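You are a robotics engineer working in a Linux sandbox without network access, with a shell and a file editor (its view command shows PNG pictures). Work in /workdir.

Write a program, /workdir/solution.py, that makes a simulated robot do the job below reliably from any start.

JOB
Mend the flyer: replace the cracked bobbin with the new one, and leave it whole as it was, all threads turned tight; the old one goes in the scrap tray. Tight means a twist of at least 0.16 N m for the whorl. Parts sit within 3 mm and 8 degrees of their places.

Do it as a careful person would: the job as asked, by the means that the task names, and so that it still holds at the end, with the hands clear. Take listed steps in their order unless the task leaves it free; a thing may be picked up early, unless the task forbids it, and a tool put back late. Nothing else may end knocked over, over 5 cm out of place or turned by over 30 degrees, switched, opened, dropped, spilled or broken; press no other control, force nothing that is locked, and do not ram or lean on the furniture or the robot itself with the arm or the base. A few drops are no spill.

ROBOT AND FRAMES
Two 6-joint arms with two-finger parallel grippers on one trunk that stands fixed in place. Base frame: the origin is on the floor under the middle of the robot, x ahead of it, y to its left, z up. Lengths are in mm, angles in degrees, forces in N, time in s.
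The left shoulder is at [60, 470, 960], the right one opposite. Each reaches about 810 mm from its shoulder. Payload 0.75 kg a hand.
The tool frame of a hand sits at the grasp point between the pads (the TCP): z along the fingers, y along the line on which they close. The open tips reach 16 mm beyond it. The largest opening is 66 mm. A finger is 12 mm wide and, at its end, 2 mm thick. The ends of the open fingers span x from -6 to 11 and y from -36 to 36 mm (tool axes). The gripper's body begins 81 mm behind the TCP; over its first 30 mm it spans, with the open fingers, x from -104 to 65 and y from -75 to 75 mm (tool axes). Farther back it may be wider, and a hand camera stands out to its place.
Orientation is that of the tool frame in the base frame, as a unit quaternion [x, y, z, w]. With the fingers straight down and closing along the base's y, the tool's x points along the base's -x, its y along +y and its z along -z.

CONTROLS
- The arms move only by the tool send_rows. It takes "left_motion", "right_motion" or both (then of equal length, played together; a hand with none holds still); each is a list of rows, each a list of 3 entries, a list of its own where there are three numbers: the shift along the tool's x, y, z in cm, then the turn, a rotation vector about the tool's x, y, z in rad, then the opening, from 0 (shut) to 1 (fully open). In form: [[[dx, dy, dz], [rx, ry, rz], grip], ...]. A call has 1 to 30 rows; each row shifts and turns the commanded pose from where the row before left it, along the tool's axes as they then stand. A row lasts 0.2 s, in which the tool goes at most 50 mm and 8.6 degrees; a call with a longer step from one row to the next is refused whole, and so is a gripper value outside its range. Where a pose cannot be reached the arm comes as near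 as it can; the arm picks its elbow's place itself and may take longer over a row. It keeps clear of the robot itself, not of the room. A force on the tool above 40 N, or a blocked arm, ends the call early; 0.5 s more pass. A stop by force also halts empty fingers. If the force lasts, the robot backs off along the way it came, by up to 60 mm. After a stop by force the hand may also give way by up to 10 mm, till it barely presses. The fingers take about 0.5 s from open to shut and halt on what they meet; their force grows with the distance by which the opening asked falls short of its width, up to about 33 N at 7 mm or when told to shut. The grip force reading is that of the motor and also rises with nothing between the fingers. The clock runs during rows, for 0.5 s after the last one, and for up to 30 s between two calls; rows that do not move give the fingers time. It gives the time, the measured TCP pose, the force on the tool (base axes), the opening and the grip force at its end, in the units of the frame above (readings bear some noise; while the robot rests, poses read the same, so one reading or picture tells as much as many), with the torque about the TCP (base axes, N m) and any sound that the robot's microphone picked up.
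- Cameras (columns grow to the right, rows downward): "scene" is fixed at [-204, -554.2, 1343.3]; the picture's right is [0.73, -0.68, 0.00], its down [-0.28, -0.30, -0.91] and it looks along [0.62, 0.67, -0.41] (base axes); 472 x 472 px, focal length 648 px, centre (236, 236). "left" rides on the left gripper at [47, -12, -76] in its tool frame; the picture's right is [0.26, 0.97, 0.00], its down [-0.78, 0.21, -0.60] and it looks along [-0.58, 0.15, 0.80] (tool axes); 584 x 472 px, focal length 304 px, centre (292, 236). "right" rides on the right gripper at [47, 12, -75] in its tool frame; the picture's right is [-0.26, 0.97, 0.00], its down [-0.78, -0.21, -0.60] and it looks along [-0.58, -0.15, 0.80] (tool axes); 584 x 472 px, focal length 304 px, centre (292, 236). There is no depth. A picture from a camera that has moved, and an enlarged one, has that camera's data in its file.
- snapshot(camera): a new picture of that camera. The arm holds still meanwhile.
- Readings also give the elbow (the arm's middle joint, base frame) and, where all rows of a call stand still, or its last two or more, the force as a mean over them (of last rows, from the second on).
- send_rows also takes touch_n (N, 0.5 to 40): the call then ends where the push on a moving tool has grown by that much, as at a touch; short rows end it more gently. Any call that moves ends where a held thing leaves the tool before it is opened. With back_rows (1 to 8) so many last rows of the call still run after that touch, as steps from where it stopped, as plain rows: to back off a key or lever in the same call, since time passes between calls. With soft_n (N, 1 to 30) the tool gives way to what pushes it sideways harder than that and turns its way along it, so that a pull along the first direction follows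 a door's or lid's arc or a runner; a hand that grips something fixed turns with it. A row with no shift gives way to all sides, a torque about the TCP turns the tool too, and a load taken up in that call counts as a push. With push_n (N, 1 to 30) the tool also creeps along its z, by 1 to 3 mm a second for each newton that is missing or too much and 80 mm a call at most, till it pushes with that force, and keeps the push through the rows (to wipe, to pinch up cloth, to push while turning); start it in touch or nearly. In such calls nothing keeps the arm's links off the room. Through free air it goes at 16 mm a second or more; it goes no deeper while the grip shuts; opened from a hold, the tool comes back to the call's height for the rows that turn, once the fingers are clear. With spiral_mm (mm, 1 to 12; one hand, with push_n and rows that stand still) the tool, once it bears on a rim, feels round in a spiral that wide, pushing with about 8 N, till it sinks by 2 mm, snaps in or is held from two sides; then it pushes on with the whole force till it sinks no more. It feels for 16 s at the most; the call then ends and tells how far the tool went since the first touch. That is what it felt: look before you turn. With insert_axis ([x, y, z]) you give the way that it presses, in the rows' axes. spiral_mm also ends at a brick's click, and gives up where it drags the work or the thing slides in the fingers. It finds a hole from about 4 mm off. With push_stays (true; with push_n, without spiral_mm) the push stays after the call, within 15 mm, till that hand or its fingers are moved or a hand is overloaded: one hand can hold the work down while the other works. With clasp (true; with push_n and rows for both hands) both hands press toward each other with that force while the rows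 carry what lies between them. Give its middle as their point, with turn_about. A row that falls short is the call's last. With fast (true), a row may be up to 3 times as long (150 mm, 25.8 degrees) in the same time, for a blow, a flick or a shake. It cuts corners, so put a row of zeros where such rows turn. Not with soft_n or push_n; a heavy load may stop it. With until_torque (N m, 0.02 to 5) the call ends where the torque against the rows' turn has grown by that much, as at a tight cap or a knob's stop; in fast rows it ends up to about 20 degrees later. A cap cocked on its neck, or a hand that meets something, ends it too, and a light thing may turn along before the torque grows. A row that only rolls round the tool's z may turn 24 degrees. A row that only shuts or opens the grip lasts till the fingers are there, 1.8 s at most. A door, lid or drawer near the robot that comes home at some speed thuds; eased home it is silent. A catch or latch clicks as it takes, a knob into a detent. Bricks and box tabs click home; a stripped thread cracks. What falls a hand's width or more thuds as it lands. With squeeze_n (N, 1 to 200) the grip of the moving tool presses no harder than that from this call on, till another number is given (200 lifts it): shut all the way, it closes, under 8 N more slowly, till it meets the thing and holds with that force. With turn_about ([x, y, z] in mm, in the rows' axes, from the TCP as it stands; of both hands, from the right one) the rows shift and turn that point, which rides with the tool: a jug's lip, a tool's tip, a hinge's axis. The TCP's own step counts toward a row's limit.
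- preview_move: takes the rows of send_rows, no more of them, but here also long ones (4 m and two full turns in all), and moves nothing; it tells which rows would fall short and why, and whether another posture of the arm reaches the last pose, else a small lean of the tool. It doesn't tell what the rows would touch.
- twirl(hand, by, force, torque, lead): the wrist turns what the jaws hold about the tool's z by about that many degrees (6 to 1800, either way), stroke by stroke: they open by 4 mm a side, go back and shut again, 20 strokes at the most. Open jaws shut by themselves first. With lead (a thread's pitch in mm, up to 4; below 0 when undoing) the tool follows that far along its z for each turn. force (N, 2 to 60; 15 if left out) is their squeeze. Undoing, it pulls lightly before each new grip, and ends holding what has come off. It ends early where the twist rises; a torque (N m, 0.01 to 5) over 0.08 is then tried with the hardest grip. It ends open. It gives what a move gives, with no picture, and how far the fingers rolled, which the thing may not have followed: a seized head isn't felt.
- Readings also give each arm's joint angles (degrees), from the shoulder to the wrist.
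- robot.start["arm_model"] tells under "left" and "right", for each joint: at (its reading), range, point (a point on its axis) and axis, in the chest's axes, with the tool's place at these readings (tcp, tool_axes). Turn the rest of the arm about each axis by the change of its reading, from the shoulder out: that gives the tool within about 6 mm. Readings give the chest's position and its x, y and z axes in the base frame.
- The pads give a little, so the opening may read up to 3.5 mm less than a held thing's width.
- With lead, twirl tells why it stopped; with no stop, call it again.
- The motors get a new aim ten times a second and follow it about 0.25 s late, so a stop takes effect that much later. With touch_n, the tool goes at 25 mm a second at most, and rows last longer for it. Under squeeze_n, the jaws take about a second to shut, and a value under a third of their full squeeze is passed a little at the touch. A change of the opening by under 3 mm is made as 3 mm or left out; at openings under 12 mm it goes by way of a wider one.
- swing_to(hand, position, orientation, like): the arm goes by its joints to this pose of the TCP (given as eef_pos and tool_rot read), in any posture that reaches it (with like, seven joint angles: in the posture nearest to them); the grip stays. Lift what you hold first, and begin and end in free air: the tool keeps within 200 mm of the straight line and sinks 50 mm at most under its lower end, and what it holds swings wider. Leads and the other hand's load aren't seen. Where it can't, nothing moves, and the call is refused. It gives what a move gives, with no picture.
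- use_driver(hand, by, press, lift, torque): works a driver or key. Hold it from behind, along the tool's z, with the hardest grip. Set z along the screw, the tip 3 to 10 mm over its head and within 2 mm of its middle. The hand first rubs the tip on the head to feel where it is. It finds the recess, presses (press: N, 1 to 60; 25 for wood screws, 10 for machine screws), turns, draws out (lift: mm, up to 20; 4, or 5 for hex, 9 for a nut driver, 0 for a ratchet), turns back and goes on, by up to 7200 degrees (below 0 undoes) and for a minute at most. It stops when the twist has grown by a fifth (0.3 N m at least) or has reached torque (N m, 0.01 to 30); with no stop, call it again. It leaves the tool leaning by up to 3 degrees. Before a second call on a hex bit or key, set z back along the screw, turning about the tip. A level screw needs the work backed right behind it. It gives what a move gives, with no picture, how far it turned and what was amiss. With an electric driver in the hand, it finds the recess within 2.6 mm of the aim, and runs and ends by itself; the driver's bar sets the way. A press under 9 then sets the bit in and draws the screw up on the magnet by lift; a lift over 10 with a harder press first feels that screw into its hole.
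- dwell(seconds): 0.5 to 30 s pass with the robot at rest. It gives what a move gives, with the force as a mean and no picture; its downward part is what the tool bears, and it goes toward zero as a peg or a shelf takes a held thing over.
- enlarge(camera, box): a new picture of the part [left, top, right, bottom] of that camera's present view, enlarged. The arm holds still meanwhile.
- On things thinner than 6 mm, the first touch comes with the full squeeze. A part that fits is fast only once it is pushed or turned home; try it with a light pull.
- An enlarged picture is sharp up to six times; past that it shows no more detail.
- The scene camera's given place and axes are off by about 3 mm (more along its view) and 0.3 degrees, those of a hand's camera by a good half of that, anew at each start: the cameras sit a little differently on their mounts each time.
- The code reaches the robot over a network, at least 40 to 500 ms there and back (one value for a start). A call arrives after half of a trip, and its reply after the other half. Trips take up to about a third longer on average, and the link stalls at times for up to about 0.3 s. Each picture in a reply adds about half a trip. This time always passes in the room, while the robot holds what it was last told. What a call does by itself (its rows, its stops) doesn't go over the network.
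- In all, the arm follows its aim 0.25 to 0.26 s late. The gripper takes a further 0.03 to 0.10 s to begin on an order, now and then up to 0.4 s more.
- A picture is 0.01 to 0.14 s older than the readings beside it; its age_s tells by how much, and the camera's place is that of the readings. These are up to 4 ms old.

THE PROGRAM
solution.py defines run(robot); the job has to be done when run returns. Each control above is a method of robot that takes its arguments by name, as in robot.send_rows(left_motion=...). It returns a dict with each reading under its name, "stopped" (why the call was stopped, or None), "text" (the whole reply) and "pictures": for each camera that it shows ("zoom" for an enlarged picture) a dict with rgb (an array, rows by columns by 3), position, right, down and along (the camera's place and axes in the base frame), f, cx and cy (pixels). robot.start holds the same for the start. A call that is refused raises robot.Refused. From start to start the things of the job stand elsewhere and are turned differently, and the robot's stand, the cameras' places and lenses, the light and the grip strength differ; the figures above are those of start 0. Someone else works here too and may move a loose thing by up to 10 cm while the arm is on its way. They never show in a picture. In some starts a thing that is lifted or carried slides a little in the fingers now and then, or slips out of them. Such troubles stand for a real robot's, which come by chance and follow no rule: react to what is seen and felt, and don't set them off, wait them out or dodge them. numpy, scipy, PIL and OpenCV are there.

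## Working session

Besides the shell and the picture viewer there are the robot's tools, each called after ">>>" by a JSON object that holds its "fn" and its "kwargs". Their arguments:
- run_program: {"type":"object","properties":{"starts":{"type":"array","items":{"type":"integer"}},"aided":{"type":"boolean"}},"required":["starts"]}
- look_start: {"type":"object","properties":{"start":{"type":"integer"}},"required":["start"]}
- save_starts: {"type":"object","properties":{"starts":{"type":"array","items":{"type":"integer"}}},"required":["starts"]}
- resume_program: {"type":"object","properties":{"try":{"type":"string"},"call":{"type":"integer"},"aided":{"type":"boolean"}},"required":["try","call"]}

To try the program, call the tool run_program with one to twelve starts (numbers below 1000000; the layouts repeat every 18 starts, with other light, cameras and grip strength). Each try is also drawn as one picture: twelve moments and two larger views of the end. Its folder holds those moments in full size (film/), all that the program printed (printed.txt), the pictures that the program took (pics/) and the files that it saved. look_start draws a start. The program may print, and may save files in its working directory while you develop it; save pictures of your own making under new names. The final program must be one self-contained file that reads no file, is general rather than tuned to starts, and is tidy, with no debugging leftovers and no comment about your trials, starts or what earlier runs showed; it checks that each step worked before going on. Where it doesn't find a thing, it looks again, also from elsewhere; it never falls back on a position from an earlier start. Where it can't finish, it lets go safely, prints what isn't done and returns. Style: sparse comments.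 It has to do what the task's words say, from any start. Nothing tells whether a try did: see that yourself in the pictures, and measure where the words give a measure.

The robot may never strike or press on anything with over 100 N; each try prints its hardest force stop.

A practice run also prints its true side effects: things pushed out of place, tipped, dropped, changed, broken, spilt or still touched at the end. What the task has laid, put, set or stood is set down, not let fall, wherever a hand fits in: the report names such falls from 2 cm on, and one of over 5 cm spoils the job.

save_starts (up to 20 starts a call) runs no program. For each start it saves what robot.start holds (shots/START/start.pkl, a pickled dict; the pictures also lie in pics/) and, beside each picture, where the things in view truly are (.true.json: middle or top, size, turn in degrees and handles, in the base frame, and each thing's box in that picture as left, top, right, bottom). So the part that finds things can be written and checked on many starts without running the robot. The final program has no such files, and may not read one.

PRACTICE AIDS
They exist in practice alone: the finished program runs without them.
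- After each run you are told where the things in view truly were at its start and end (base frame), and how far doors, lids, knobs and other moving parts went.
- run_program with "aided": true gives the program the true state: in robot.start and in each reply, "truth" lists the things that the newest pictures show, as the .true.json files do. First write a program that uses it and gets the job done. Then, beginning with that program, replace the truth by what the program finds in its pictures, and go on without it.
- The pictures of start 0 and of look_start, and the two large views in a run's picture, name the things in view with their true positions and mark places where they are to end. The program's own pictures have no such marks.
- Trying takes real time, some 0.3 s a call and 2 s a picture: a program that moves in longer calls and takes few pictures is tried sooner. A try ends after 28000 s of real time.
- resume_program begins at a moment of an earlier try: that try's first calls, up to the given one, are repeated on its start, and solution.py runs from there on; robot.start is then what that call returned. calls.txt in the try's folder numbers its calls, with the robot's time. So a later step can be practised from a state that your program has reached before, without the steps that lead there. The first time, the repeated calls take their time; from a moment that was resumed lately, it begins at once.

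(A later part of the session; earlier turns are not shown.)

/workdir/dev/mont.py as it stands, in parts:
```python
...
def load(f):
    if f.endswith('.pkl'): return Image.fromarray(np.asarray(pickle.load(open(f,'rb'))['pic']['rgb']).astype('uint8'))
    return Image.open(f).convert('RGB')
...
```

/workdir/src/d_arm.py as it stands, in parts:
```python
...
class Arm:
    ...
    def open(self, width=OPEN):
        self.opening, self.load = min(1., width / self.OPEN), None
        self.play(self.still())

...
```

```bash
cd /workdir && cat src/f_job.py; cat dev/dbg.py; cat dev/ed.py; cat dev/build.py; cat dev/l.sh; cat solution.py
```

```text
# ---------------------------------------------------------------- the job

THREAD, HOVER = 5., SPINDLE + 13
TIGHT, ENOUGH = .26, .19


class Job(Workplace):
    def placing(self, arm, point, swing=0., grip=None):
        """The tool's pose at which the held part stands upright on a point."""
        grip = grip or arm.grip
        R = arm.frame(point, angle(grip.axis, -UP), swing).R
        R = between(R @ grip.axis, UP) @ R
        return Pose(point - R @ grip.p, R)

    def grasping(self, arm, part, tilt, swing):
        """A bobbin is held by its upper flange, a low part with the fingertips level with its foot."""
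        if part.tall:
            return arm.frame(part.pose([0, 0, part.height - 6]), tilt, swing) @ Pose([-PAD, 0, 0])
        pose = arm.frame(part.pose.p, tilt, swing) @ Pose([0 if part is self.whorl and not tilt else -PAD, 0, -9])
        return pose.moved(UP * (part.pose.p[2] - pose([9, 0, TIP])[2]))

    def plan(self, part, points):
        """The arm and grasp with the most room that take a part so that it can be stood on these points."""
        tilts = (30, 40, 50) if part.tall else (0,) if points or part in self.stack else (0, 15, 30)
        swings = (0,) if part in self.stack else range(-135, 136, 15)
        options = []
        for arm, tilt, swing in product(self.arms, tilts, swings):
            grasp = self.grasping(arm, part, tilt, swing)
            gap = self.clearance([grasp.raised(-back) for back in (0, 35, 70)], part).min()
            poses = [self.placing(arm, point, 0, grasp.inverse() @ part.pose) for point in points]
            spare = min(arm.spare(pose) for pose in poses + [grasp])
            if gap > 6 and spare > -35:
                options.append((min(gap, 25) + min(spare, 20) - .1 * abs(swing) - .3 * tilt, arm, tilt, swing))
        for _, arm, tilt, swing in sorted(options, key=lambda option: -option[0]):
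            if all(arm.reaches(arm.reachable(self.grasping(arm, part, tilt, swing).raised(-back))) for back in (0, 65)):
                return arm, tilt, swing

    def close(self, arm, part):
        arm.shut()
        if abs(arm.width + 2 - 2 * part.radius) > 5:
            raise Miss(f'the fingers missed the {part.name}')

    def aimed(self, arm, part, tilt, swing, shift):
        """The grasp, after a look through the hand's own camera."""
        if part in self.stack:
            self.register(arm)
        else:
            pose = self.sight(part, arm.camera, part.pose, shift, 1.)
            if not pose:
                raise Miss(f'the {part.name} is not where it was')
            part.pose = Pose(pose([0, 0, part.height]) - part.height * UP)
        return self.grasping(arm, part, tilt, swing)

    def take(self, part, *points):
        """Grips a part, on the spindle or on the table, so that it can be stood on these points."""
        if part in self.stack:
            part.pose = self.flyer.raised(part.seat)
        elif points and not self.plan(part, points):
            self.park(self.lift(self.take(part)))
        choice = self.plan(part, points)
        if not choice:
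            raise Miss(f'no hand can get at the {part.name}')
        arm, *way = choice
        self.retire(self.other(arm))
        arm.sync()
        arm.open(part.opening)
        self.travel(arm, self.grasping(arm, part, *way).raised(-65))
        arm.line(self.aimed(arm, part, *way, 6).raised(-32), free=True)
        grasp, offset = self.aimed(arm, part, *way, 2), np.zeros(3)
        if part.tall:
            arm.settle(grasp)
        else:
            for _ in range(3):
                arm.settle(grasp.moved(offset + 6 * UP), 1.2)
                arm.lower(grasp.moved(offset))
                grasp = self.aimed(arm, part, *way, 2)
                error = grasp.p - arm.pose.p
                if abs(error @ grasp.R[:, 0]) < 2.5 and abs(error @ grasp.R[:, 1]) < 4 and error[2] > -2.5:
                    break
                offset += np.r_[.8 * error[:2], min(error[2], 0)]
        grip = arm.pose.inverse() @ part.pose
        self.close(arm, part)
        arm.load, arm.grip = part, grip.moved([0, -grip([0, 0, part.height - 6])[1], 0])
        return arm

    def gauge(self, arm, camera=None):
        """Looks where the held part is."""
        part, guess = arm.load, arm.pose @ arm.grip
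        if arm.width < 2 * part.radius - 10:
            raise Miss(f'the {part.name} slipped out')
        for shift, tilt in ((3., 2.), (6., 7.)):
            pose = self.sight(part, camera or arm.camera, guess, shift, tilt)
            if pose:
                arm.grip = arm.pose.inverse() @ pose
                return pose
        raise Miss(f'the {part.name} does not show in the fingers')

    def lift(self, arm):
        """Lifts the held part off the spindle or the table."""
        part = arm.load
        rise = HOVER + 5 - self.flyer.inverse()((arm.pose @ arm.grip).p)[2] if part in self.stack else 30
        if part in self.stack:
            self.stack.remove(part)
        arm.line(arm.pose.moved(rise * UP), step=10)
        self.gauge(arm)
        return arm

    def release(self, arm):
        part = arm.load
        part.pose = Pose((arm.pose @ arm.grip).p)
        arm.open(part.opening)
        arm.line(arm.pose.raised(-45))

    def stand(self, arm, point, swing):
        """Sets the held part down on a point, from just above it."""
        part = arm.load
        self.gauge(arm)
        arm.line(self.placing(arm, point + 12 * UP, swing), step=15)
        arm.lower(self.placing(arm, point, swing), arm.grip.p)
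        self.release(arm)
        pose = self.sight(part, arm.camera, part.pose, 4, 1)
        if not pose:
            raise Miss(f'the {part.name} is not where it was set down')
        part.pose = Pose(pose.p)

    def free_spot(self, arm):
        """A bare spot near the flyer where the hand has room, and the swing for it."""
        part, spots = arm.load, self.cells[11:54:3, ::3].reshape(-1, 3)
        for camera in chain([None], self.cameras(self.flyer.p - 150 * arm.outward(self.flyer.p))):
            if camera:
                self.chart(camera)
            options = [(spot, swing, self.placing(arm, spot, swing)) for spot, room in zip(spots, self.room(spots))
                       if room > part.radius + 15 and 280 < flat(spot - arm.shoulder) < 570
                       for swing in range(-90, 91, 45)]
            if options:
                places, swings, poses = zip(*options)
                gaps = self.clearance(poses, part)
                fingers = self.room(np.array([pose([[0, y, 0] for y in (-40, 0, 40)]) for pose in poses])).min(1)
                merit = (np.minimum(gaps, 45) + .7 * np.minimum(fingers, 30) + .3 * np.minimum(self.room(np.array(places)), 60)
                         - .06 * flat(places - self.flyer.p) - .04 * np.abs(swings))
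                best = np.argmax(np.where(gaps > 15, merit, -np.inf))
                if gaps[best] > 15:
                    return places[best], swings[best]
        raise Miss(f'there is no room for the {part.name}')

    def park(self, arm):
        for _ in range(3):
            spot, swing = self.free_spot(arm)
            self.travel(arm, self.placing(arm, spot + 135 * UP, swing))
            if arm.load is not self.new and self.new not in self.stack:
                self.find(self.new)
            if self.clearance([self.placing(arm, spot, swing)], arm.load)[0] > 10:
                return self.stand(arm, spot, swing)
        raise Miss(f'there is no room for the {arm.load.name}')

    def grip_whorl(self, arm, roll, rise):
        """Takes a fresh, centred grip on the whorl while it is on the spindle."""
        arm.open(self.whorl.opening)
        arm.roll(roll)
        arm.settle(arm.frame(self.flyer([0, 0, self.whorl.seat + rise + 12]), 0, -roll), .8, 4)
        self.close(arm, self.whorl)

    def unscrew(self):
        part, (arm, helper) = self.whorl, self.nearest(self.flyer.p)
        self.retire(helper)
        self.travel(arm, arm.frame(self.flyer([0, 0, 170]), 0, -160))
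        self.register(arm)
        arm.line(arm.frame(self.flyer([0, 0, 145]), 0, -160))
        self.register(arm)
        turned = 0.
        for _ in range(14):
            rise = THREAD * min(1., turned / 1440)
            self.grip_whorl(arm, 160, rise)
            start = arm.pose
            if not turned:
                arm.roll(135, 4)
                if flat(arm.pose.p - start.p) > 3:
                    continue
            arm.roll(-160)
            turned += 320
            if turned > 1300:
                start = arm.pose
                arm.line(start.moved(13 * UP), step=7)
                if arm.pose.p[2] > start.p[2] + 8:
                    arm.load, arm.grip = part, start.inverse() @ self.flyer.raised(part.seat + THREAD)
                    return arm
                arm.relax()
        raise Miss('the whorl does not come off')

    def remove(self, part):
        if part in self.stack:
            self.park(self.lift(self.unscrew() if part is self.whorl else self.take(part)))

    def scrap(self):
        part = self.old
        self.find_tray()
        arm = self.lift(self.take(part, self.tray + TRAY_FLOOR * UP, self.flyer([0, 0, HOVER])))
        for _ in range(3):
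            point = self.tray + TRAY_FLOOR * UP
            swings = [swing for swing in (0, 25, -25, 50, -50) if arm.reaches(self.placing(arm, point, swing))]
            if not swings:
                break
            gaps = self.clearance([self.placing(arm, point, swing) for swing in swings], part)
            swing = swings[np.argmax(np.minimum(gaps, 25))]
            self.travel(arm, self.placing(arm, point + 100 * UP, swing))
            self.find_tray()
            if flat(self.tray - point) < 15:
                return self.stand(arm, self.tray + TRAY_FLOOR * UP, swing)
        raise Miss('the tray is out of reach')

    def held(self, arm):
        """Where the held part is as against the flyer; a bobbin hides the spindle from its own hand's camera."""
        if arm.load.tall:
            return self.flyer.inverse() @ self.gauge(arm, self.other(arm).camera)
        self.register(arm)
        return self.flyer.inverse() @ self.gauge(arm)

    def slip_on(self, arm, depth, swing=0.):
        """Lowers the held part over the spindle, down to a height."""
        def over(height):
            return arm.reachable(self.placing(arm, self.flyer([0, 0, height]), swing), arm.grip.p)

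        part = arm.load
        self.travel(arm, over(HOVER + 10))
        if part.tall:
            self.observe(self.other(arm))
        for _ in range(3):
            for _ in range(5):
                pose = self.held(arm)
                lean = angle((arm.pose @ arm.grip).axis, (over(pose.p[2]) @ arm.grip).axis)
                if flat(pose.p) < 1 and abs(pose.p[2] - HOVER) < 6 and lean < 2:
                    break
                arm.settle(over(HOVER), .6, 4, arm.grip.p)
            if depth < SPINDLE - 15:
                arm.line(over(SPINDLE - 13), step=6, hold=True)
            else:
                arm.lower(over(depth), arm.grip.p)
            pose = self.held(arm)
            if pose.p[2] < SPINDLE - 4.5 and flat(pose.p) < 2.5:
                break
            arm.line(arm.pose.moved((HOVER - pose.p[2]) * UP), step=10)
        else:
            raise Miss(f'the {part.name} does not go onto the spindle')
        for count in range(10):
            if pose.p[2] < depth + 2.5 + .5 * count:
                return
            goal = arm.pose.moved(-min(pose.p[2] - depth, 40) * UP)
            if pose.p[2] - depth > 40:
                arm.line(goal, step=8)
            else:
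                arm.lower(goal)
            pose = self.held(arm)
        raise Miss(f'the {part.name} sticks on the spindle')

    def seated(self, part, arm, within):
        """How far above its seat the part shows on the spindle, if it is within so much of it."""
        self.register(arm)
        pose = self.sight(part, arm.camera, self.flyer.raised(part.seat + within / 3), within / 2, 1.5)
        offset = pose and self.flyer.inverse()(pose.p) - part.seat * UP
        return pose is not None and flat(offset) < 2.5 and abs(offset[2]) < within

    def mount(self, part):
        if part not in self.stack:
            arm = self.lift(self.take(part, self.flyer([0, 0, HOVER if part.tall else SPINDLE])))
            self.slip_on(arm, part.seat)
            self.release(arm)
            self.stack.append(part)
            if not self.seated(part, arm, 2.5):
                raise Miss(f'the {part.name} is not on its seat')

    def tighten(self, arm):
        """Turns the whorl by small steps till it is tight or the pads slip; tells the twist that it took."""
        def step():
            arm.roll(arm.inverse(arm.command, arm.q)[5] + 1.5)
            return arm.twist

        arm.open(self.whorl.opening)
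        arm.roll(-10)
        friction = np.mean([step() for _ in range(7)][2:])
        self.grip_whorl(arm, 0, 0)
        start, twists, most = arm.pose, [0.], 0.
        for count in range(36):
            twists.append(step() - friction)
            if flat(arm.pose.p - start.p) > 3:
                break
            most = max(most, np.mean(twists[-2:]))
            if most > TIGHT or count > 12 and np.mean(twists[-4:]) < .04:
                break
        arm.relax()
        return most

    def screw_on(self):
        part = self.whorl
        arm = self.lift(self.unscrew() if part in self.stack else self.take(part, self.flyer([0, 0, part.seat])))
        self.slip_on(arm, part.seat + THREAD, 160)
        turned = 0.
        for _ in range(12):
            start = arm.q[5]
            arm.relax(2.5)
            stopped = arm.roll(160, 9, until_torque=.12)
            turned += arm.q[5] - start
            if part not in self.stack:
                arm.open(part.opening)
                self.stack.append(part)
            if stopped and any(self.tighten(arm) > ENOUGH for _ in range(1 + 2 * (turned > 1300))):
                break
            self.grip_whorl(arm, -160, THREAD * max(0., 1 - turned / 1440))
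        else:
            raise Miss('the whorl does not get tight')
        arm.open()
        arm.line(arm.pose.raised(-45))
        self.observe(arm)
        if not self.seated(part, arm, 1.2):
            raise Miss('the whorl is tight but not on its seat')

    def let_go(self):
        """Sets down what is still held and lifts the hands away; tells which part is unaccounted for."""
        for arm in self.arms:
            part = arm.load
            if part and arm.width > 2 * part.radius - 10:
                self.retire(self.other(arm))
                self.park(arm)
            elif part or arm.width < 2 or arm.opening == 0:
                arm.open()
        for arm in self.arms:
            self.retire(arm)

    def locate(self, part):
        """Looks whether a part is on the spindle, and else where it lies."""
        if part in self.stack:
            self.stack.remove(part)
        arm = self.nearest(self.flyer.p)[0]
        self.observe(arm)
        if self.seated(part, arm, 8 if part is self.whorl else 2.5):
            self.stack.append(part)
        else:
            self.find(part)

    def attempt(self, step, part):
        for left in (4, 3, 2, 1, 0):
            try:
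                if left < 4:
                    self.let_go()
                    if part:
                        self.locate(part)
                return step()
            except Miss as miss:
                if not left:
                    raise
                print(f'Trying again: {miss}.')

    def steps(self):
        return [('find the things', self.survey, None),
                ('take off the whorl', lambda: self.remove(self.whorl), self.whorl),
                ('take off the collar', lambda: self.remove(self.collar), self.collar),
                ('put the cracked bobbin in the scrap tray', self.scrap, self.old),
                ('fit the new bobbin', lambda: self.mount(self.new), self.new),
                ('put the collar back', lambda: self.mount(self.collar), self.collar),
                ('screw the whorl on tight', self.screw_on, self.whorl)]


def run(robot):
    job = Job(robot)
    steps = job.steps()
    try:
        while steps:
            job.attempt(*steps[0][1:])
            steps.pop(0)
    except Miss as miss:
        print(f'Giving up: {miss}. Not done: {"; ".join(step[0] for step in steps)}.')
    job.let_go()
"""Development harness: logs calls, draws fits, keeps checkpoints for resuming."""
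import sys,pickle,os,time,numpy as np,cv2
import job
from job import *
np.set_printoptions(precision=2,suppress=True,linewidth=220)
G={'robot':None,'n':0,'truth':{},'fit':0,'clock':0,'quiet':False}
class Spy:
    def __getattr__(s,k):
        if k.startswith('__'): raise AttributeError(k)
        a=getattr(G['robot'],k)
        if k in('start','Refused'): return a
        def call(*x,**kw):
            r=a(*x,**kw); G['n']+=1; G['clock']=r.get('clock',G['clock'])
            for t in r.get('truth') or []: G['truth'][t['name']]=t
            if r.get('stopped'): log('STOP',r['stopped'])
            if k in('send_rows','swing_to','dwell'):
                for line in r['text'].split('\n'):
                    if 'sound' in line or 'heard' in line or 'slip' in line or 'short' in line: log('TEXT',line[:300])
            return r
        return call
def log(*a):
    with open('log.txt','a') as f: print('[%d %.0fs]'%(G['n'],G['clock']),*a,file=f)
def attach(robot):
    G['robot']=robot
    for t in robot.start.get('truth') or []: G['truth'][t['name']]=t
    return Spy()
def truth(name):
    t=G['truth'].get(name); return t and (t.get('centre'),t.get('yaw'),t.get('tilt'))
def checkpoint(tag,state):
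    pickle.dump((state,G['n'],G['truth']),open(f'ck_{tag}.pkl','wb')); log('CHECKPOINT',tag)
def restore(path):
    state,G['n'],G['truth']=pickle.load(open(path,'rb')); return state
def overlay(v,shape,pose,im=None,col=(0,255,0)):
    if im is None: im=np.ascontiguousarray(v.rgb.copy()); im[v.free==0]//=2
    X=v.contour(shape,pose,6*v.pixel(pose.p))[0]
    for u in v.project(pose(X)): cv2.circle(im,(int(round(u[0])),int(round(u[1]))),1,col,-1)
    return im
_fit=View.fit
def fit(s,shape,guess,shift,tilt,yaw=0.,pivot=None):
    f=_fit(s,shape,guess,shift,tilt,yaw,pivot)
    if G['quiet']: return f
    G['fit']+=1; name='f%03d_%d'%(G['n'],G['fit'])
    log(name,'solids',len(shape),'score %.2f'%f.score,'p',f.pose.p,'d',f.pose.p-guess.p,'rot',np.degrees(rotvec(f.pose.R)))
    cv2.imwrite(name+'.jpg',overlay(s,shape,f.pose)[...,::-1],[1,92])
    pickle.dump(dict(view=slim(s),shape=shape,guess=guess,args=(shift,tilt,yaw,pivot),fit=f),open(name+'.fit','wb'))
    return f
def slim(v): return dict(rgb=v.rgb,position=v.eye,right=v.axes[0],down=v.axes[1],along=v.axes[2],f=v.f,cx=v.centre[0]+.5,cy=v.centre[1]+.5,free=np.packbits(v.free))
def fat(d):
    v=View(d); v.free=np.unpackbits(d['free'])[:v.free.size].reshape(v.free.shape); return v
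def keep(tag,v):
    pickle.dump(dict(view=slim(v)),open(tag+'.fit','wb')); cv2.imwrite(tag+'.jpg',v.rgb[...,::-1],[1,92]); return v
View.fit=fit
def show(a,tag=''):
    log(tag,a.name,'p',a.pose.p,'q',a.q,'lag',a.inverse(a.command,a.q)-a.q-a.sag(a.q),'F',np.array(a.reply[a.name+'_force']),'w',a.width,'tw %.2f'%a.twist,'b',a.bias)
def verbose():
    _play=Arm.play
    def play(s,rows,**o):
        try: return _play(s,rows,**o)
        finally: show(s,'    ~ %d rows %s'%(len(rows),o or ''))
    Arm.play=play
def trace(names):
    import functools
    for n in names:
        def wrap(n,f):
            @functools.wraps(f)
            def g(s,*a,**k):
                desc=' '.join(getattr(x,'name',None) or (str(np.round(x,1)) if isinstance(x,(np.ndarray,int,float)) else '') for x in a)
                log('>',n,desc)
                try: r=f(s,*a,**k)
                except Miss as m:
                    log('!',n,m); raise
                if n in('free_spot','tighten','seated'): log('<',n,r)
                if n=='free_spot':
                    im=np.dstack([np.uint8(np.clip(s.room(s.cells)*2.5+60*s.bare,0,255))]*3); im=cv2.resize(im,None,fx=3,fy=3,interpolation=0)
                    at=lambda p: tuple(int(v) for v in ((p-s.cells[0,0])[:2]/CELL*3+1)[::-1])
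                    for x in s.parts:
                        if x.pose and x not in s.stack and x is not a[0].load: cv2.circle(im,at(x.pose.p),int(x.radius*.6),(0,128,255),2)
                    cv2.circle(im,at(s.flyer.p),30,(255,0,0),2); cv2.circle(im,at(r[0]),int(a[0].load.radius*.6),(0,0,255),2); cv2.imwrite('map.png',im)
                if n=='aimed': log('<',n,'tool off',r.inverse()(a[0].pose.p))
                if n=='plan': log('<',n,r and (r[0].name,r[1:]))
                if n=='held': log('<',n,r.p,r.axis,'grip',a[0].grip.p,a[0].grip.axis)
                if n=='find': log('<',n,a[0].pose.p,a[0].pose.axis)
                if n=='find_tray': log('<',n,s.tray,truth('scrap tray'))
                if n in('lift','close'): log('<',n,'w',a[0].width,'grip N',a[0].reply[a[0].name+'_grip_force'],a[0].grip and (a[0].grip.p,a[0].grip.axis))
                if n=='survey': log('<',n,s.flyer.p,[(x.name,x.error.p,np.degrees(rotvec(x.error.R))) for x in s.arms])
                return r
            return g
        setattr(Job,n,wrap(n,getattr(Job,n)))
TRACE='aimed survey find find_tray plan take lift close stand free_spot park unscrew slip_on held seated tighten screw_on let_go locate'.split()
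def main(robot,ck=None,start=0,stop=None):
    robot=attach(robot); trace(TRACE); verbose()
    J=restore(ck) if ck else Job(robot)
    steps=J.steps()
    try:
        for i in range(start,stop or len(steps)):
            log('==== STEP',i,steps[i][0]); J.attempt(*steps[i][1:]); checkpoint('%d'%(i+1),J)
        log('==== DONE'); print('DONE')
    except Miss as m: log('==== GIVE UP',m); print('GIVE UP',m)
    J.let_go()
def sub(f,a,b):
    f='/workdir/src/'+f if '/' not in f else f
    s=open(f).read(); assert s.count(a)==1,(f,a,s.count(a)); open(f,'w').write(s.replace(a,b))
def method(f,name,text):
    """replaces a whole method"""
    f='/workdir/src/'+f; s=open(f).read(); key='    def %s('%name; assert s.count(key)==1,(name,s.count(key))
    a=s.index(key); import re; m=re.search(r'\n\n(    def |    @property|\n|\Z)',s[a:]+'\n\n'); b=a+m.start()
    text=text.strip('\n')
    open(f,'w').write(s[:a]+text+s[b:] if text else s[:a]+s[b+2:])
import glob
open('/workdir/dev/job.py','w').write(''.join(open(f).read() for f in sorted(glob.glob('/workdir/src/*.py'))).rstrip()+'\n')
#!/bin/bash
# brief log
grep -v " f[0-9]\|    ~ \|> held\|> aimed\|> plan\|> close\|> lift\|> seated\|> free_spot\|> find\|CHECKPOINT" /workdir/runs/$1/log.txt | cut -c1-${2:-170}
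import sys; sys.path.insert(0,'/workdir/dev')
import dbg
def run(robot):
    dbg.main(robot)
```

```bash
cd /workdir && python3 dev/build.py && cp solution.py dev/stub.py && cp dev/job.py solution.py && ls runs | tail -30 && nproc
```

```text
019_start3
020_start3
021_start3
022_start3
023_start3
024_start3
025_start0
025_start11
025_start4
026_start0
026_start11
026_start4
027_start0
027_start1
027_start10
027_start11
027_start12
027_start13
027_start2
027_start5
027_start6
027_start7
027_start8
027_start9
028_start0
028_start11
028_start12
028_start13
028_start7
028_start9
2
```

>>> {"fn": "run_program", "kwargs": {"starts": [40]}}

```text
start 40: the program ran to its end; ended at 432 s after 278 calls; force stops 0; side effects: none; picture: runs/029_start40/film.png
truly, at the start (base frame, mm): new bobbin middle [558.0, 207.0, 830.0], turned 14.0 degrees; leather collar middle [430.0, 160.0, 945.0], turned -90.0 degrees; whorl middle [430.0, 160.0, 963.0], turned -90.0 degrees; cracked bobbin middle [430.0, 160.0, 888.0], turned -90.0 degrees; scrap tray inside top [415.0, -5.0, 784.0], turned -90.0 degrees; cake of yarn middle [440.0, -305.0, 807.0], turned -90.0 degrees; woven place mat middle [510.0, 474.0, 781.0], its own corners [[661.0, 418.0, 781.0], [660.0, 420.0, 783.0], [363.0, 422.0, 783.0], [361.0, 421.0, 781.0]], 52% lying open
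truly, at the end (base frame, mm): new bobbin middle [430.0, 159.0, 888.0], turned 32.0 degrees; leather collar middle [430.0, 159.0, 945.0], turned -42.0 degrees; whorl middle [430.0, 160.0, 963.0], turned 80.0 degrees; cracked bobbin middle [422.0, -11.0, 834.0], turned -77.0 degrees; scrap tray inside top [415.0, -5.0, 784.0], turned -90.0 degrees
truly, parts that move: yarn winder crank turns from 0 (shut) to 360 (open) degrees: 0 at the start, 0 to 0 on the way, 0 at the end; fifth handwork table drawer slides from 0 (shut) to 340 (open) mm: 0 at the start, 0 to 0 on the way, 0 at the end; fourth handwork table drawer slides from 0 (shut) to 340 (open) mm: 0 at the start, 0 to 0 on the way, 0 at the end; third handwork table drawer slides from 0 (shut) to 340 (open) mm: 0 at the start, 0 to 0 on the way, 0 at the end; last handwork table drawer slides from 0 (shut) to 340 (open) mm: 0 at the start, 0 to 0 on the way, 0 at the end
```

View /workdir/runs/029_start40/film.png

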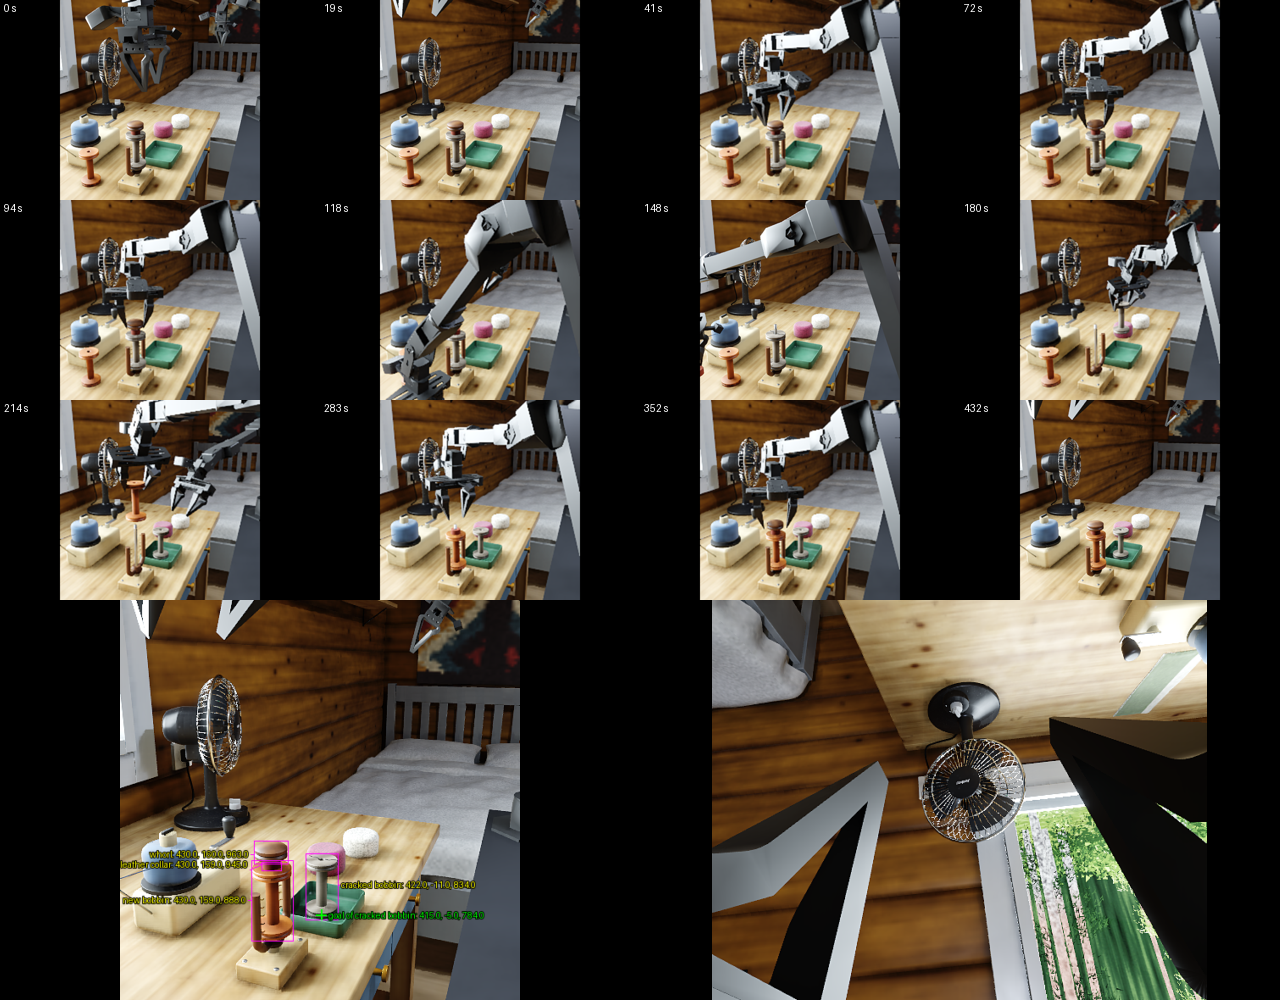

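```bash
cd /workdir && cp dev/stub.py solution.py && for s in 0 13; do echo "=== $s"; dev/l.sh 028_start$s 150 | head -70; done
```

```text
=== 0
[0 0s] ==== STEP 0 find the things
[0 0s] > survey 
[13 21s] < find [347.09  13.33 779.84] [0. 0. 1.]
[19 31s] < find_tray [429.96 -90.16 780.2 ] ([415.0, -105.0, 795.0], -90.0, 0)
[26 45s] < survey [438.96  60.09 838.2 ] [('left', array([ 3.54, -3.33, -0.93]), array([-0.11, -1.65, -0.73])), ('right', array([ 9.13,  0.6 , -0.37])
[26 45s] ==== STEP 1 take off the whorl
[26 45s] > unscrew 
[37 64s] < close w 44.8 grip N 33.3 None
[43 77s] < close w 43.5 grip N 33.2 None
[47 87s] < close w 44.8 grip N 32.8 None
[51 97s] < close w 44.5 grip N 32.4 None
[55 107s] < close w 44.2 grip N 32.5 None
[59 113s] < lift w 43.8 grip N 31.6 (array([-0.45,  0.89, 12.91]), array([-0.02,  0.  , -1.  ]))
[59 113s] > park left
[59 113s] < free_spot (array([503.96, 225.09, 780.2 ]), 0)
[63 122s] < find [347.12  13.34 779.83] [0. 0. 1.]
[63 122s] > stand left [504.  225.1 780.2] 0
[70 132s] ==== STEP 2 take off the collar
[70 132s] > take collar
[70 132s] < plan ('left', (0, 0))
[74 138s] < aimed tool off [  2.11  -3.02 -75.72]
[76 141s] < aimed tool off [  1.32   0.34 -30.87]
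[83 150s] < aimed tool off [ 0.9  -0.83  0.39]
[84 152s] < close w 24.3 grip N 33.5 (array([-0.76,  0.09, 12.34]), array([-0.02,  0.  , -1.  ]))
[86 154s] < lift w 24.3 grip N 32.7 (array([ 1.56, -0.18, 15.67]), array([-0.  ,  0.01, -1.  ]))
[86 154s] > park left
[86 154s] < free_spot (array([413.96, 240.09, 780.2 ]), 45)
[89 159s] < find [347.1   13.32 779.85] [0. 0. 1.]
[89 159s] > stand left [414.  240.1 780.2] 45
[96 169s] ==== STEP 3 put the cracked bobbin in the scrap tray
[100 176s] < find_tray [ 427.96 -100.16  780.2 ] ([415.0, -105.0, 795.0], -90.0, 0)
[100 176s] > take cracked bobbin [ 428.  -100.2  784.2] [439.   60.1 978.2]
[100 176s] < plan ('left', (40, 0))
[105 186s] < aimed tool off [  0.12  -0.85 -62.3 ]
[107 188s] < aimed tool off [ -0.33  -0.07 -31.46]
[112 196s] < close w 52.8 grip N 33.0 (array([ 2.31,  0.04, 15.54]), array([-0.01,  0.01, -1.  ]))
[114 200s] < lift w 52.5 grip N 32.9 (array([61.48,  0.71, 72.69]), array([-0.63, -0.  , -0.78]))
[118 208s] < find_tray [ 425.96 -100.16  780.2 ] ([415.0, -105.0, 795.0], -90.0, 0)
[118 208s] > stand left [ 426.  -100.2  784.2] 25
[125 217s] ==== STEP 4 fit the new bobbin
[125 217s] > take new bobbin [439.   60.1 978.2]
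[125 217s] < plan ('left', (30, 45))
[125 217s] < plan ('left', (30, 45))
[130 226s] ! aimed the new bobbin is not where it was
[130 226s] ! take the new bobbin is not where it was
[130 226s] > let_go 
[131 231s] > locate new bobbin
[135 234s] < seated False
[137 234s] < find [347.36  95.51 779.82] [0. 0. 1.]
[137 234s] > take new bobbin [439.   60.1 978.2]
[137 234s] < plan ('left', (30, 0))
[137 234s] < plan ('left', (30, 0))
[141 242s] < aimed tool off [ -2.36   0.83 -64.92]
[143 244s] < aimed tool off [  1.56   0.04 -32.38]
[146 250s] < close w 52.2 grip N 32.8 (array([61.7 ,  0.49, 72.01]), array([-0.63,  0.  , -0.78]))
[148 252s] < lift w 52.2 grip N 33.0 (array([48.35,  0.14, 81.49]), array([-0.49, -0.  , -0.87]))
[148 252s] > slip_on left 0.0
[152 260s] < held [ -4.28  -2.63 158.09] [-0.01  0.    1.  ] grip [45.64 -3.51 81.22] [-0.49 -0.01 -0.87]
[155 264s] < held [ -0.98   1.16 139.28] [ 0. -0.  1.] grip [46.96 -3.69 81.09] [-0.5  -0.01 -0.87]
[160 270s] < held [ -0.04  -0.25 138.6 ] [-0. -0.  1.] grip [46.82 -3.73 80.94] [-0.5  -0.01 -0.87]
[162 273s] < held [ -2.21  -2.34 114.94] [ 0.01 -0.01  1.  ] grip [48.02 -3.42 80.34] [-0.51 -0.02 -0.86]
[164 275s] < held [ -3.1   -3.17 139.77] [0.02 0.   1.  ] grip [47.42 -3.9  80.65] [-0.5  -0.01 -0.87]
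[169 282s] < held [  0.51   0.15 140.58] [0.01 0.   1.  ] grip [47.13 -3.97 80.69] [-0.5  -0.01 -0.87]
[171 284s] < held [  1.6   -0.31 128.96] [-0.01  0.01  1.  ] grip [48.7  -3.83 79.71] [-0.52 -0.01 -0.86]
[173 287s] < held [  0.05   1.23 139.83] [-0.01  0.    1.  ] grip [48.54 -3.67 79.92] [-0.51 -0.01 -0.86]
[179 295s] < held [ -1.46   0.77 137.66] [-0.01  0.    1.  ] grip [48.74 -3.72 79.87] [-0.51 -0.01 -0.86]
[182 298s] < held [ -0.11  -0.83 140.61] [-0.02  0.01  1.  ] grip [48.31 -3.87 80.01] [-0.51 -0.01 -0.86]
[184 301s] < held [ -0.17  -0.39 128.75] [ 0.02 -0.02  1.  ] grip [53.42 -3.85 76.47] [-0.57 -0.01 -0.82]
[185 303s] ! slip_on the new bobbin does not go onto the spindle
[185 303s] > let_go 
=== 13
[0 0s] ==== STEP 0 find the things
[0 0s] > survey 
[13 21s] < find [396.79 -12.12 780.3 ] [0. 0. 1.]
[14 21s] < find_tray [ 411.03 -279.18  780.33] ([415.0, -255.0, 795.0], -90.0, 0)
[20 32s] < survey [431.78 -96.43 838.33] [('left', array([12.24, -1.51,  1.48]), array([-0.36,  2.85,  1.66])), ('right', array([  2.01, -10.74,   1.1
[20 32s] ==== STEP 1 take off the whorl
[20 32s] > unscrew 
[29 47s] < close w 44.5 grip N 24.8 None
[37 63s] < close w 44.2 grip N 23.8 None
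[44 77s] < close w 44.9 grip N 23.7 None
[49 88s] < close w 44.5 grip N 23.7 None
[55 101s] < close w 43.9 grip N 23.9 None
[59 108s] < lift w 43.9 grip N 23.2 (array([-1.01, -1.18, 13.36]), array([-0.  ,  0.01, -1.  ]))
[59 108s] > park right
[59 108s] < free_spot (array([ 541.78, -351.43,  780.33]), -45)
[63 120s] < find [396.79 -12.11 780.31] [0. 0. 1.]
[63 120s] > stand right [ 541.8 -351.4  780.3] -45
[70 130s] ==== STEP 2 take off the collar
[70 130s] > take collar
[70 130s] < plan ('right', (0, 0))
[74 137s] < aimed tool off [  4.02   0.51 -70.96]
[76 140s] < aimed tool off [ -0.33   0.33 -29.54]
[80 144s] < aimed tool off [-0.2   0.43  0.94]
[81 146s] < close w 24.5 grip N 23.7 (array([ 0.71, -1.12, 13.69]), array([ 0.  ,  0.01, -1.  ]))
[83 148s] < lift w 24.5 grip N 24.4 (array([ 2.87,  0.21, 14.86]), array([-0.  , -0.02, -1.  ]))
[83 148s] > park right
[83 148s] < free_spot (array([ 361.78, -471.43,  780.33]), -45)
[86 154s] < find [396.79 -12.12 780.3 ] [0. 0. 1.]
[86 154s] > stand right [ 361.8 -471.4  780.3] -45
[89 161s] STOP stopped in row 5 (right hand): the force on the tool changed by as much as was asked; the commanded pose now lies on the row's line, as
[94 165s] ==== STEP 3 put the cracked bobbin in the scrap tray
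[95 165s] < find_tray [ 411.03 -281.5   780.33] ([415.0, -255.0, 795.0], -90.0, 0)
[95 165s] > take cracked bobbin [ 411.  -281.5  784.3] [431.8 -96.4 978.3]
[95 165s] < plan ('right', (30, 0))
[99 173s] < aimed tool off [ -1.65  -6.1  -62.99]
[101 176s] < aimed tool off [  0.21  -0.66 -31.47]
[104 181s] < close w 53.4 grip N 24.0 (array([ 3.17, -1.18, 14.66]), array([-0.01, -0.02, -1.  ]))
[105 184s] STOP stopped in row 10 (right hand): the held thing left the tool; the commanded pose is now the measured one
[106 185s] ! lift the right arm stopped in row 10 (right hand): the held thing left the tool; the commanded pose is now the measured one
[106 185s] > let_go 
[108 190s] > locate cracked bobbin
[112 193s] < seated False
[191 312s] ! find the cracked bobbin is not in sight
[191 312s] ! locate the cracked bobbin is not in sight
[191 312s] > let_go 
[192 319s] > locate cracked bobbin
[196 322s] < seated True
[197 322s] < find_tray [ 410.17 -281.5   780.33] ([415.0, -255.0, 795.0], -90.0, 0)
[197 322s] > take cracked bobbin [ 410.2 -281.5  784.3] [431.8 -96.4 978.3]
[197 322s] < plan ('right', (30, 0))
[201 328s] < aimed tool off [ -1.48  -2.66 -60.75]
[203 331s] < aimed tool off [  0.54  -0.77 -33.55]
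[208 339s] < close w 52.4 grip N 24.1 (array([49.15, -0.2 , 81.57]), array([-0.5 ,  0.  , -0.87]))
[210 343s] < lift w 52.4 grip N 23.6 (array([47.43,  1.34, 82.39]), array([-0.48, -0.01, -0.88]))
[212 348s] < find_tray [ 410.55 -279.4   780.33] ([415.0, -255.0, 795.0], -90.0, 0)
[212 348s] > stand right [ 410.6 -279.4  784.3] 0
[219 356s] ==== STEP 4 fit the new bobbin
[219 356s] > take new bobbin [431.8 -96.4 978.3]
[219 356s] < plan ('left', (50, 15))
[219 356s] < plan ('left', (50, 15))
[224 367s] < aimed tool off [ -4.77   4.11 -64.74]
[226 369s] < aimed tool off [  2.62  -3.16 -32.42]
[232 379s] < close w 53.4 grip N 24.6 None
[234 381s] < lift w 53.4 grip N 23.7 (array([76.34, -0.45, 60.11]), array([-0.78,  0.01, -0.62]))
[234 381s] > slip_on left 0.0
[238 389s] < held [ -3.68   1.95 160.44] [-0.02  0.01  1.  ] grip [78.64 -4.56 59.22] [-0.78  0.   -0.62]
[244 397s] < held [  1.81   1.12 140.71] [-0.02  0.01  1.  ] grip [77.31 -3.4  58.43] [-0.76 -0.01 -0.65]
[246 399s] < held [  0.7    0.43 140.73] [-0.02  0.01  1.  ] grip [77.2  -3.27 58.38] [-0.76 -0.01 -0.65]
[248 402s] < held [ -0.97  -1.19 114.07] [0. 0. 1.] grip [77.6  -2.97 58.29] [-0.77 -0.01 -0.64]
[250 405s] < held [-1.32 -1.32 77.17] [ 0. -0.  1.] grip [77.35 -2.19 57.91] [-0.77 -0.01 -0.64]
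```

```bash
cd /workdir && grep -H "held thing left\|slipped" runs/02[5-8]*/log.txt | grep -v "^.*! \(park\|take\|screw\|slip_on\|stand\)" | cut -c1-170; ls runs/028_start13 | head -30; cat runs/028_start13/calls.txt | sed -n 100,110p | cut -c1-250
```

```text
runs/027_start13/log.txt:[125 210s] STOP stopped in row 5 (right hand): the held thing left the tool; the commanded pose is now the measured one
runs/027_start13/log.txt:[126 211s] ! lift the right arm stopped: stopped in row 5 (right hand): the held thing left the tool; the commanded pose is now the measured one
runs/027_start13/log.txt:[213 347s] STOP stopped in row 17 (right hand): the held thing left the tool; the commanded pose is now the measured one
runs/027_start13/log.txt:[214 347s] ! let_go the right arm stopped: stopped in row 17 (right hand): the held thing left the tool; the commanded pose is now the measured o
runs/028_start0/log.txt:[322 506s] STOP stopped in row 5 (left hand): the held thing left the tool; the commanded pose is now the measured one
runs/028_start0/log.txt:[323 506s] ==== GIVE UP the left arm stopped in row 5 (left hand): the held thing left the tool; the commanded pose is now the measured one
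runs/028_start12/log.txt:[90 164s] STOP stopped in row 23 (left hand): the held thing left the tool; the commanded pose is now the measured one
runs/028_start13/log.txt:[105 184s] STOP stopped in row 10 (right hand): the held thing left the tool; the commanded pose is now the measured one
runs/028_start13/log.txt:[106 185s] ! lift the right arm stopped in row 10 (right hand): the held thing left the tool; the commanded pose is now the measured one
runs/028_start13/log.txt:[336 527s] STOP stopped in row 7 (right hand): the held thing left the tool; the commanded pose is now the measured one
runs/028_start9/log.txt:[62 119s] STOP stopped in row 7 (left hand): the held thing left the tool; the commanded pose is now the measured one
runs/028_start9/log.txt:[63 120s] ! unscrew the left arm stopped in row 7 (left hand): the held thing left the tool; the commanded pose is now the measured one
calls.txt
ck_1.pkl
ck_2.pkl
ck_3.pkl
ck_4.pkl
ck_5.pkl
ck_6.pkl
f001_1.fit
f001_1.jpg
f004_2.fit
f004_2.jpg
f008_3.fit
f008_3.jpg
f008_4.fit
f008_4.jpg
f010_5.fit
f010_5.jpg
f013_6.fit
f013_6.jpg
f016_7.fit
f016_7.jpg
f022_8.fit
f022_8.jpg
f024_9.fit
f024_9.jpg
f059_10.fit
f059_10.jpg
f063_11.fit
f063_11.jpg
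f064_12.fit
100 175.5 s send_rows
101 175.8 s enlarge
102 178.2 s send_rows
103 179.6 s send_rows
104 181.2 s send_rows
105 184.2 s send_rows
106 185.0 s swing_to
107 186.2 s send_rows
108 189.6 s send_rows
109 192.8 s send_rows
110 192.9 s enlarge
```

```bash
cd /workdir && cat dev/c1.py | head -40; ls shots | head -50; python3 -c "
import json
d=json.load(open('shots/0/pics/000_scene.true.json'))
print(json.dumps(d)[:3000])"
```

```text
from dbg import *
import json,glob
G['quiet']=True
def truths(s):
    T={}
    for f in glob.glob(f'../shots/{s}/pics/*.true.json'):
        for t in json.load(open(f))['things']: T[t['name']]=t
    return T
if __name__=='__main__':
  rng=np.random.default_rng(0)
  for s in range(36):
    d=pickle.load(open(f'../shots/{s}/start.pkl','rb')); T=truths(s); v=View(d['pictures']['scene'])
    hsv=cv2.cvtColor(np.float32(v.rgb)/255,cv2.COLOR_RGB2HSV); hsv[...,0]=(hsv[...,0]+60)%360-60
    F=np.array(T['cracked bobbin']['centre']); out=[]
    for name,c,sp in(('new',T['new bobbin']['centre']+np.array([0,0,45]),(10,10,2)),('core',T['new bobbin']['centre'],(2,2,10)),('whorl',T['whorl']['centre'],(7,7,3)),('collar',F+[0,0,55],(3,3,1)),('tray',F+[-15,-165,-95],(20,20,3)),('table',F+[50,0,-108],(70,170,0))):
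        x=v.sample(hsv,np.array(c)+rng.normal(size=(300,3))*sp); out.append('%s %4.0f %.2f %.2f'%(name,*np.median(x,0)))
    print(s,' | '.join(out))
0
1
10
11
12
13
14
15
16
17
18
19
2
20
21
22
23
24
25
26
27
28
29
3
30
31
32
33
34
35
4
5
6
7
8
9
{"time_s": 0.0, "things": [{"name": "new bobbin", "centre": [338.0, 13.0, 830.0], "size": [56.0, 53.0, 100.0], "yaw": 169.0, "tilt": 0, "foot_top_z": [780.0, 880.0], "box": [226, 296, 266, 376]}, {"name": "leather collar", "centre": [430.0, 60.0, 945.0], "size": [26.0, 25.0, 14.0], "yaw": -90.0, "tilt": 0, "foot_top_z": [938.0, 952.0], "box": [260, 235, 278, 243]}, {"name": "whorl", "centre": [430.0, 60.0, 963.0], "size": [46.0, 46.0, 20.0], "yaw": -90.0, "tilt": 0, "foot_top_z": [953.0, 972.0], "box": [254, 215, 285, 236]}, {"name": "cracked bobbin", "centre": [430.0, 60.0, 888.0], "size": [56.0, 53.0, 100.0], "yaw": -90.0, "tilt": 0, "foot_top_z": [838.0, 938.0], "box": [250, 234, 288, 306]}, {"name": "scrap tray inside", "top": [415.0, -105.0, 784.0], "size": [124.0, 104.0], "yaw": -90.0}, {"name": "scrap tray", "centre": [415.0, -105.0, 795.0], "size": [135.0, 115.0, 30.0], "yaw": -90.0, "tilt": 0, "foot_top_z": [780.0, 810.0], "box": [283, 330, 405, 416]}, {"name": "cake of yarn", "centre": [480.0, -285.0, 807.0], "size": [82.0, 82.0, 54.0], "yaw": -90.0, "tilt": 0, "foot_top_z": [780.0, 834.0]}, {"name": "woven place mat", "centre": [510.0, 374.0, 781.0], "corners": [[359.0, 431.0, 781.0], [361.0, 321.0, 781.0], [661.0, 318.0, 781.0], [660.0, 429.0, 781.0]], "top_z": 785.0, "own_corners": [[661.0, 318.0, 781.0], [660.0, 320.0, 783.0], [363.0, 322.0, 783.0], [361.0, 321.0, 781.0]], "lies_open": 0.52, "box": [104, 223, 252, 285]}]}
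```

```bash
cd /workdir && ls runs/028_start13/pics | head -40; sed -n 1,30p runs/028_start13/calls.txt | tr '\n' ';'; cat dev/mont.py
```

```text
000_left.json
000_left.png
000_right.json
000_right.png
000_scene.json
000_scene.png
001_left.json
001_left.png
004_right.json
004_right.png
008_scene.json
008_scene.png
009_zoom.json
009_zoom.png
012_zoom.json
012_zoom.png
014_scene.json
014_scene.png
015_zoom.json
015_zoom.png
016_scene.json
016_scene.png
018_zoom.json
018_zoom.png
021_right.json
021_right.png
023_right.json
023_right.png
026_zoom.json
026_zoom.png
028_zoom.json
028_zoom.png
073_zoom.json
073_zoom.png
077_scene.json
077_scene.png
078_zoom.json
078_zoom.png
079_zoom.json
079_zoom.png
1 0.1 s snapshot;2 1.5 s swing_to;3 4.9 s send_rows;4 5.0 s snapshot;5 6.3 s swing_to;6 8.9 s send_rows;7 9.0 s snapshot;8 9.7 s enlarge;9 15.7 s send_rows;10 15.8 s enlarge;11 20.6 s send_rows;12 20.7 s snapshot;13 21.5 s enlarge;14 22.1 s snapshot;15 25.4 s send_rows;16 25.5 s enlarge;17 29.9 s send_rows;18 30.0 s snapshot;19 32.3 s send_rows;20 32.4 s snapshot;21 37.9 s send_rows;22 38.0 s enlarge;23 40.4 s send_rows;24 40.5 s enlarge;25 42.1 s send_rows;26 42.9 s send_rows;27 44.3 s send_rows;28 45.7 s send_rows;29 47.3 s send_rows;30 49.5 s send_rows;import sys,pickle,numpy as np
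from PIL import Image, ImageDraw
def load(f):
    if f.endswith('.pkl'): return Image.fromarray(np.asarray(pickle.load(open(f,'rb'))['pic']['rgb']).astype('uint8'))
    return Image.open(f).convert('RGB')
def mont(ims,out,cols=3,names=None,scale=1):
    ims=[Image.fromarray(i) if isinstance(i,np.ndarray) else i for i in ims]
    if scale!=1: ims=[i.resize((int(i.size[0]*scale),int(i.size[1]*scale)),Image.LANCZOS) for i in ims]
    w=max(i.size[0] for i in ims); h=max(i.size[1] for i in ims)
    M=Image.new('RGB',(w*min(cols,len(ims)),h*((len(ims)+cols-1)//cols))); D=ImageDraw.Draw(M)
    for k,im in enumerate(ims):
        M.paste(im,((k%cols)*w,(k//cols)*h))
        if names: D.rectangle([(k%cols)*w,(k//cols)*h,(k%cols)*w+6*len(names[k])+6,(k//cols)*h+13],fill=(0,0,0)); D.text(((k%cols)*w+3,(k//cols)*h+1),names[k],fill=(255,255,0))
    M.save(out)
if __name__=='__main__':
    out=sys.argv[1]; cols=int(sys.argv[2]); sc=float(sys.argv[3]); fs=sys.argv[4:]
    mont([load(f) for f in fs],out,cols,[f.split('/')[-1] for f in fs],sc)
```

```bash
cd /workdir && python3 dev/mont.py /tmp/m.png 2 1 runs/028_start13/pics/021_right.png runs/028_start13/pics/023_right.png runs/028_start13/pics/000_left.png runs/028_start13/pics/000_right.png
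```

```text
(no output)
```

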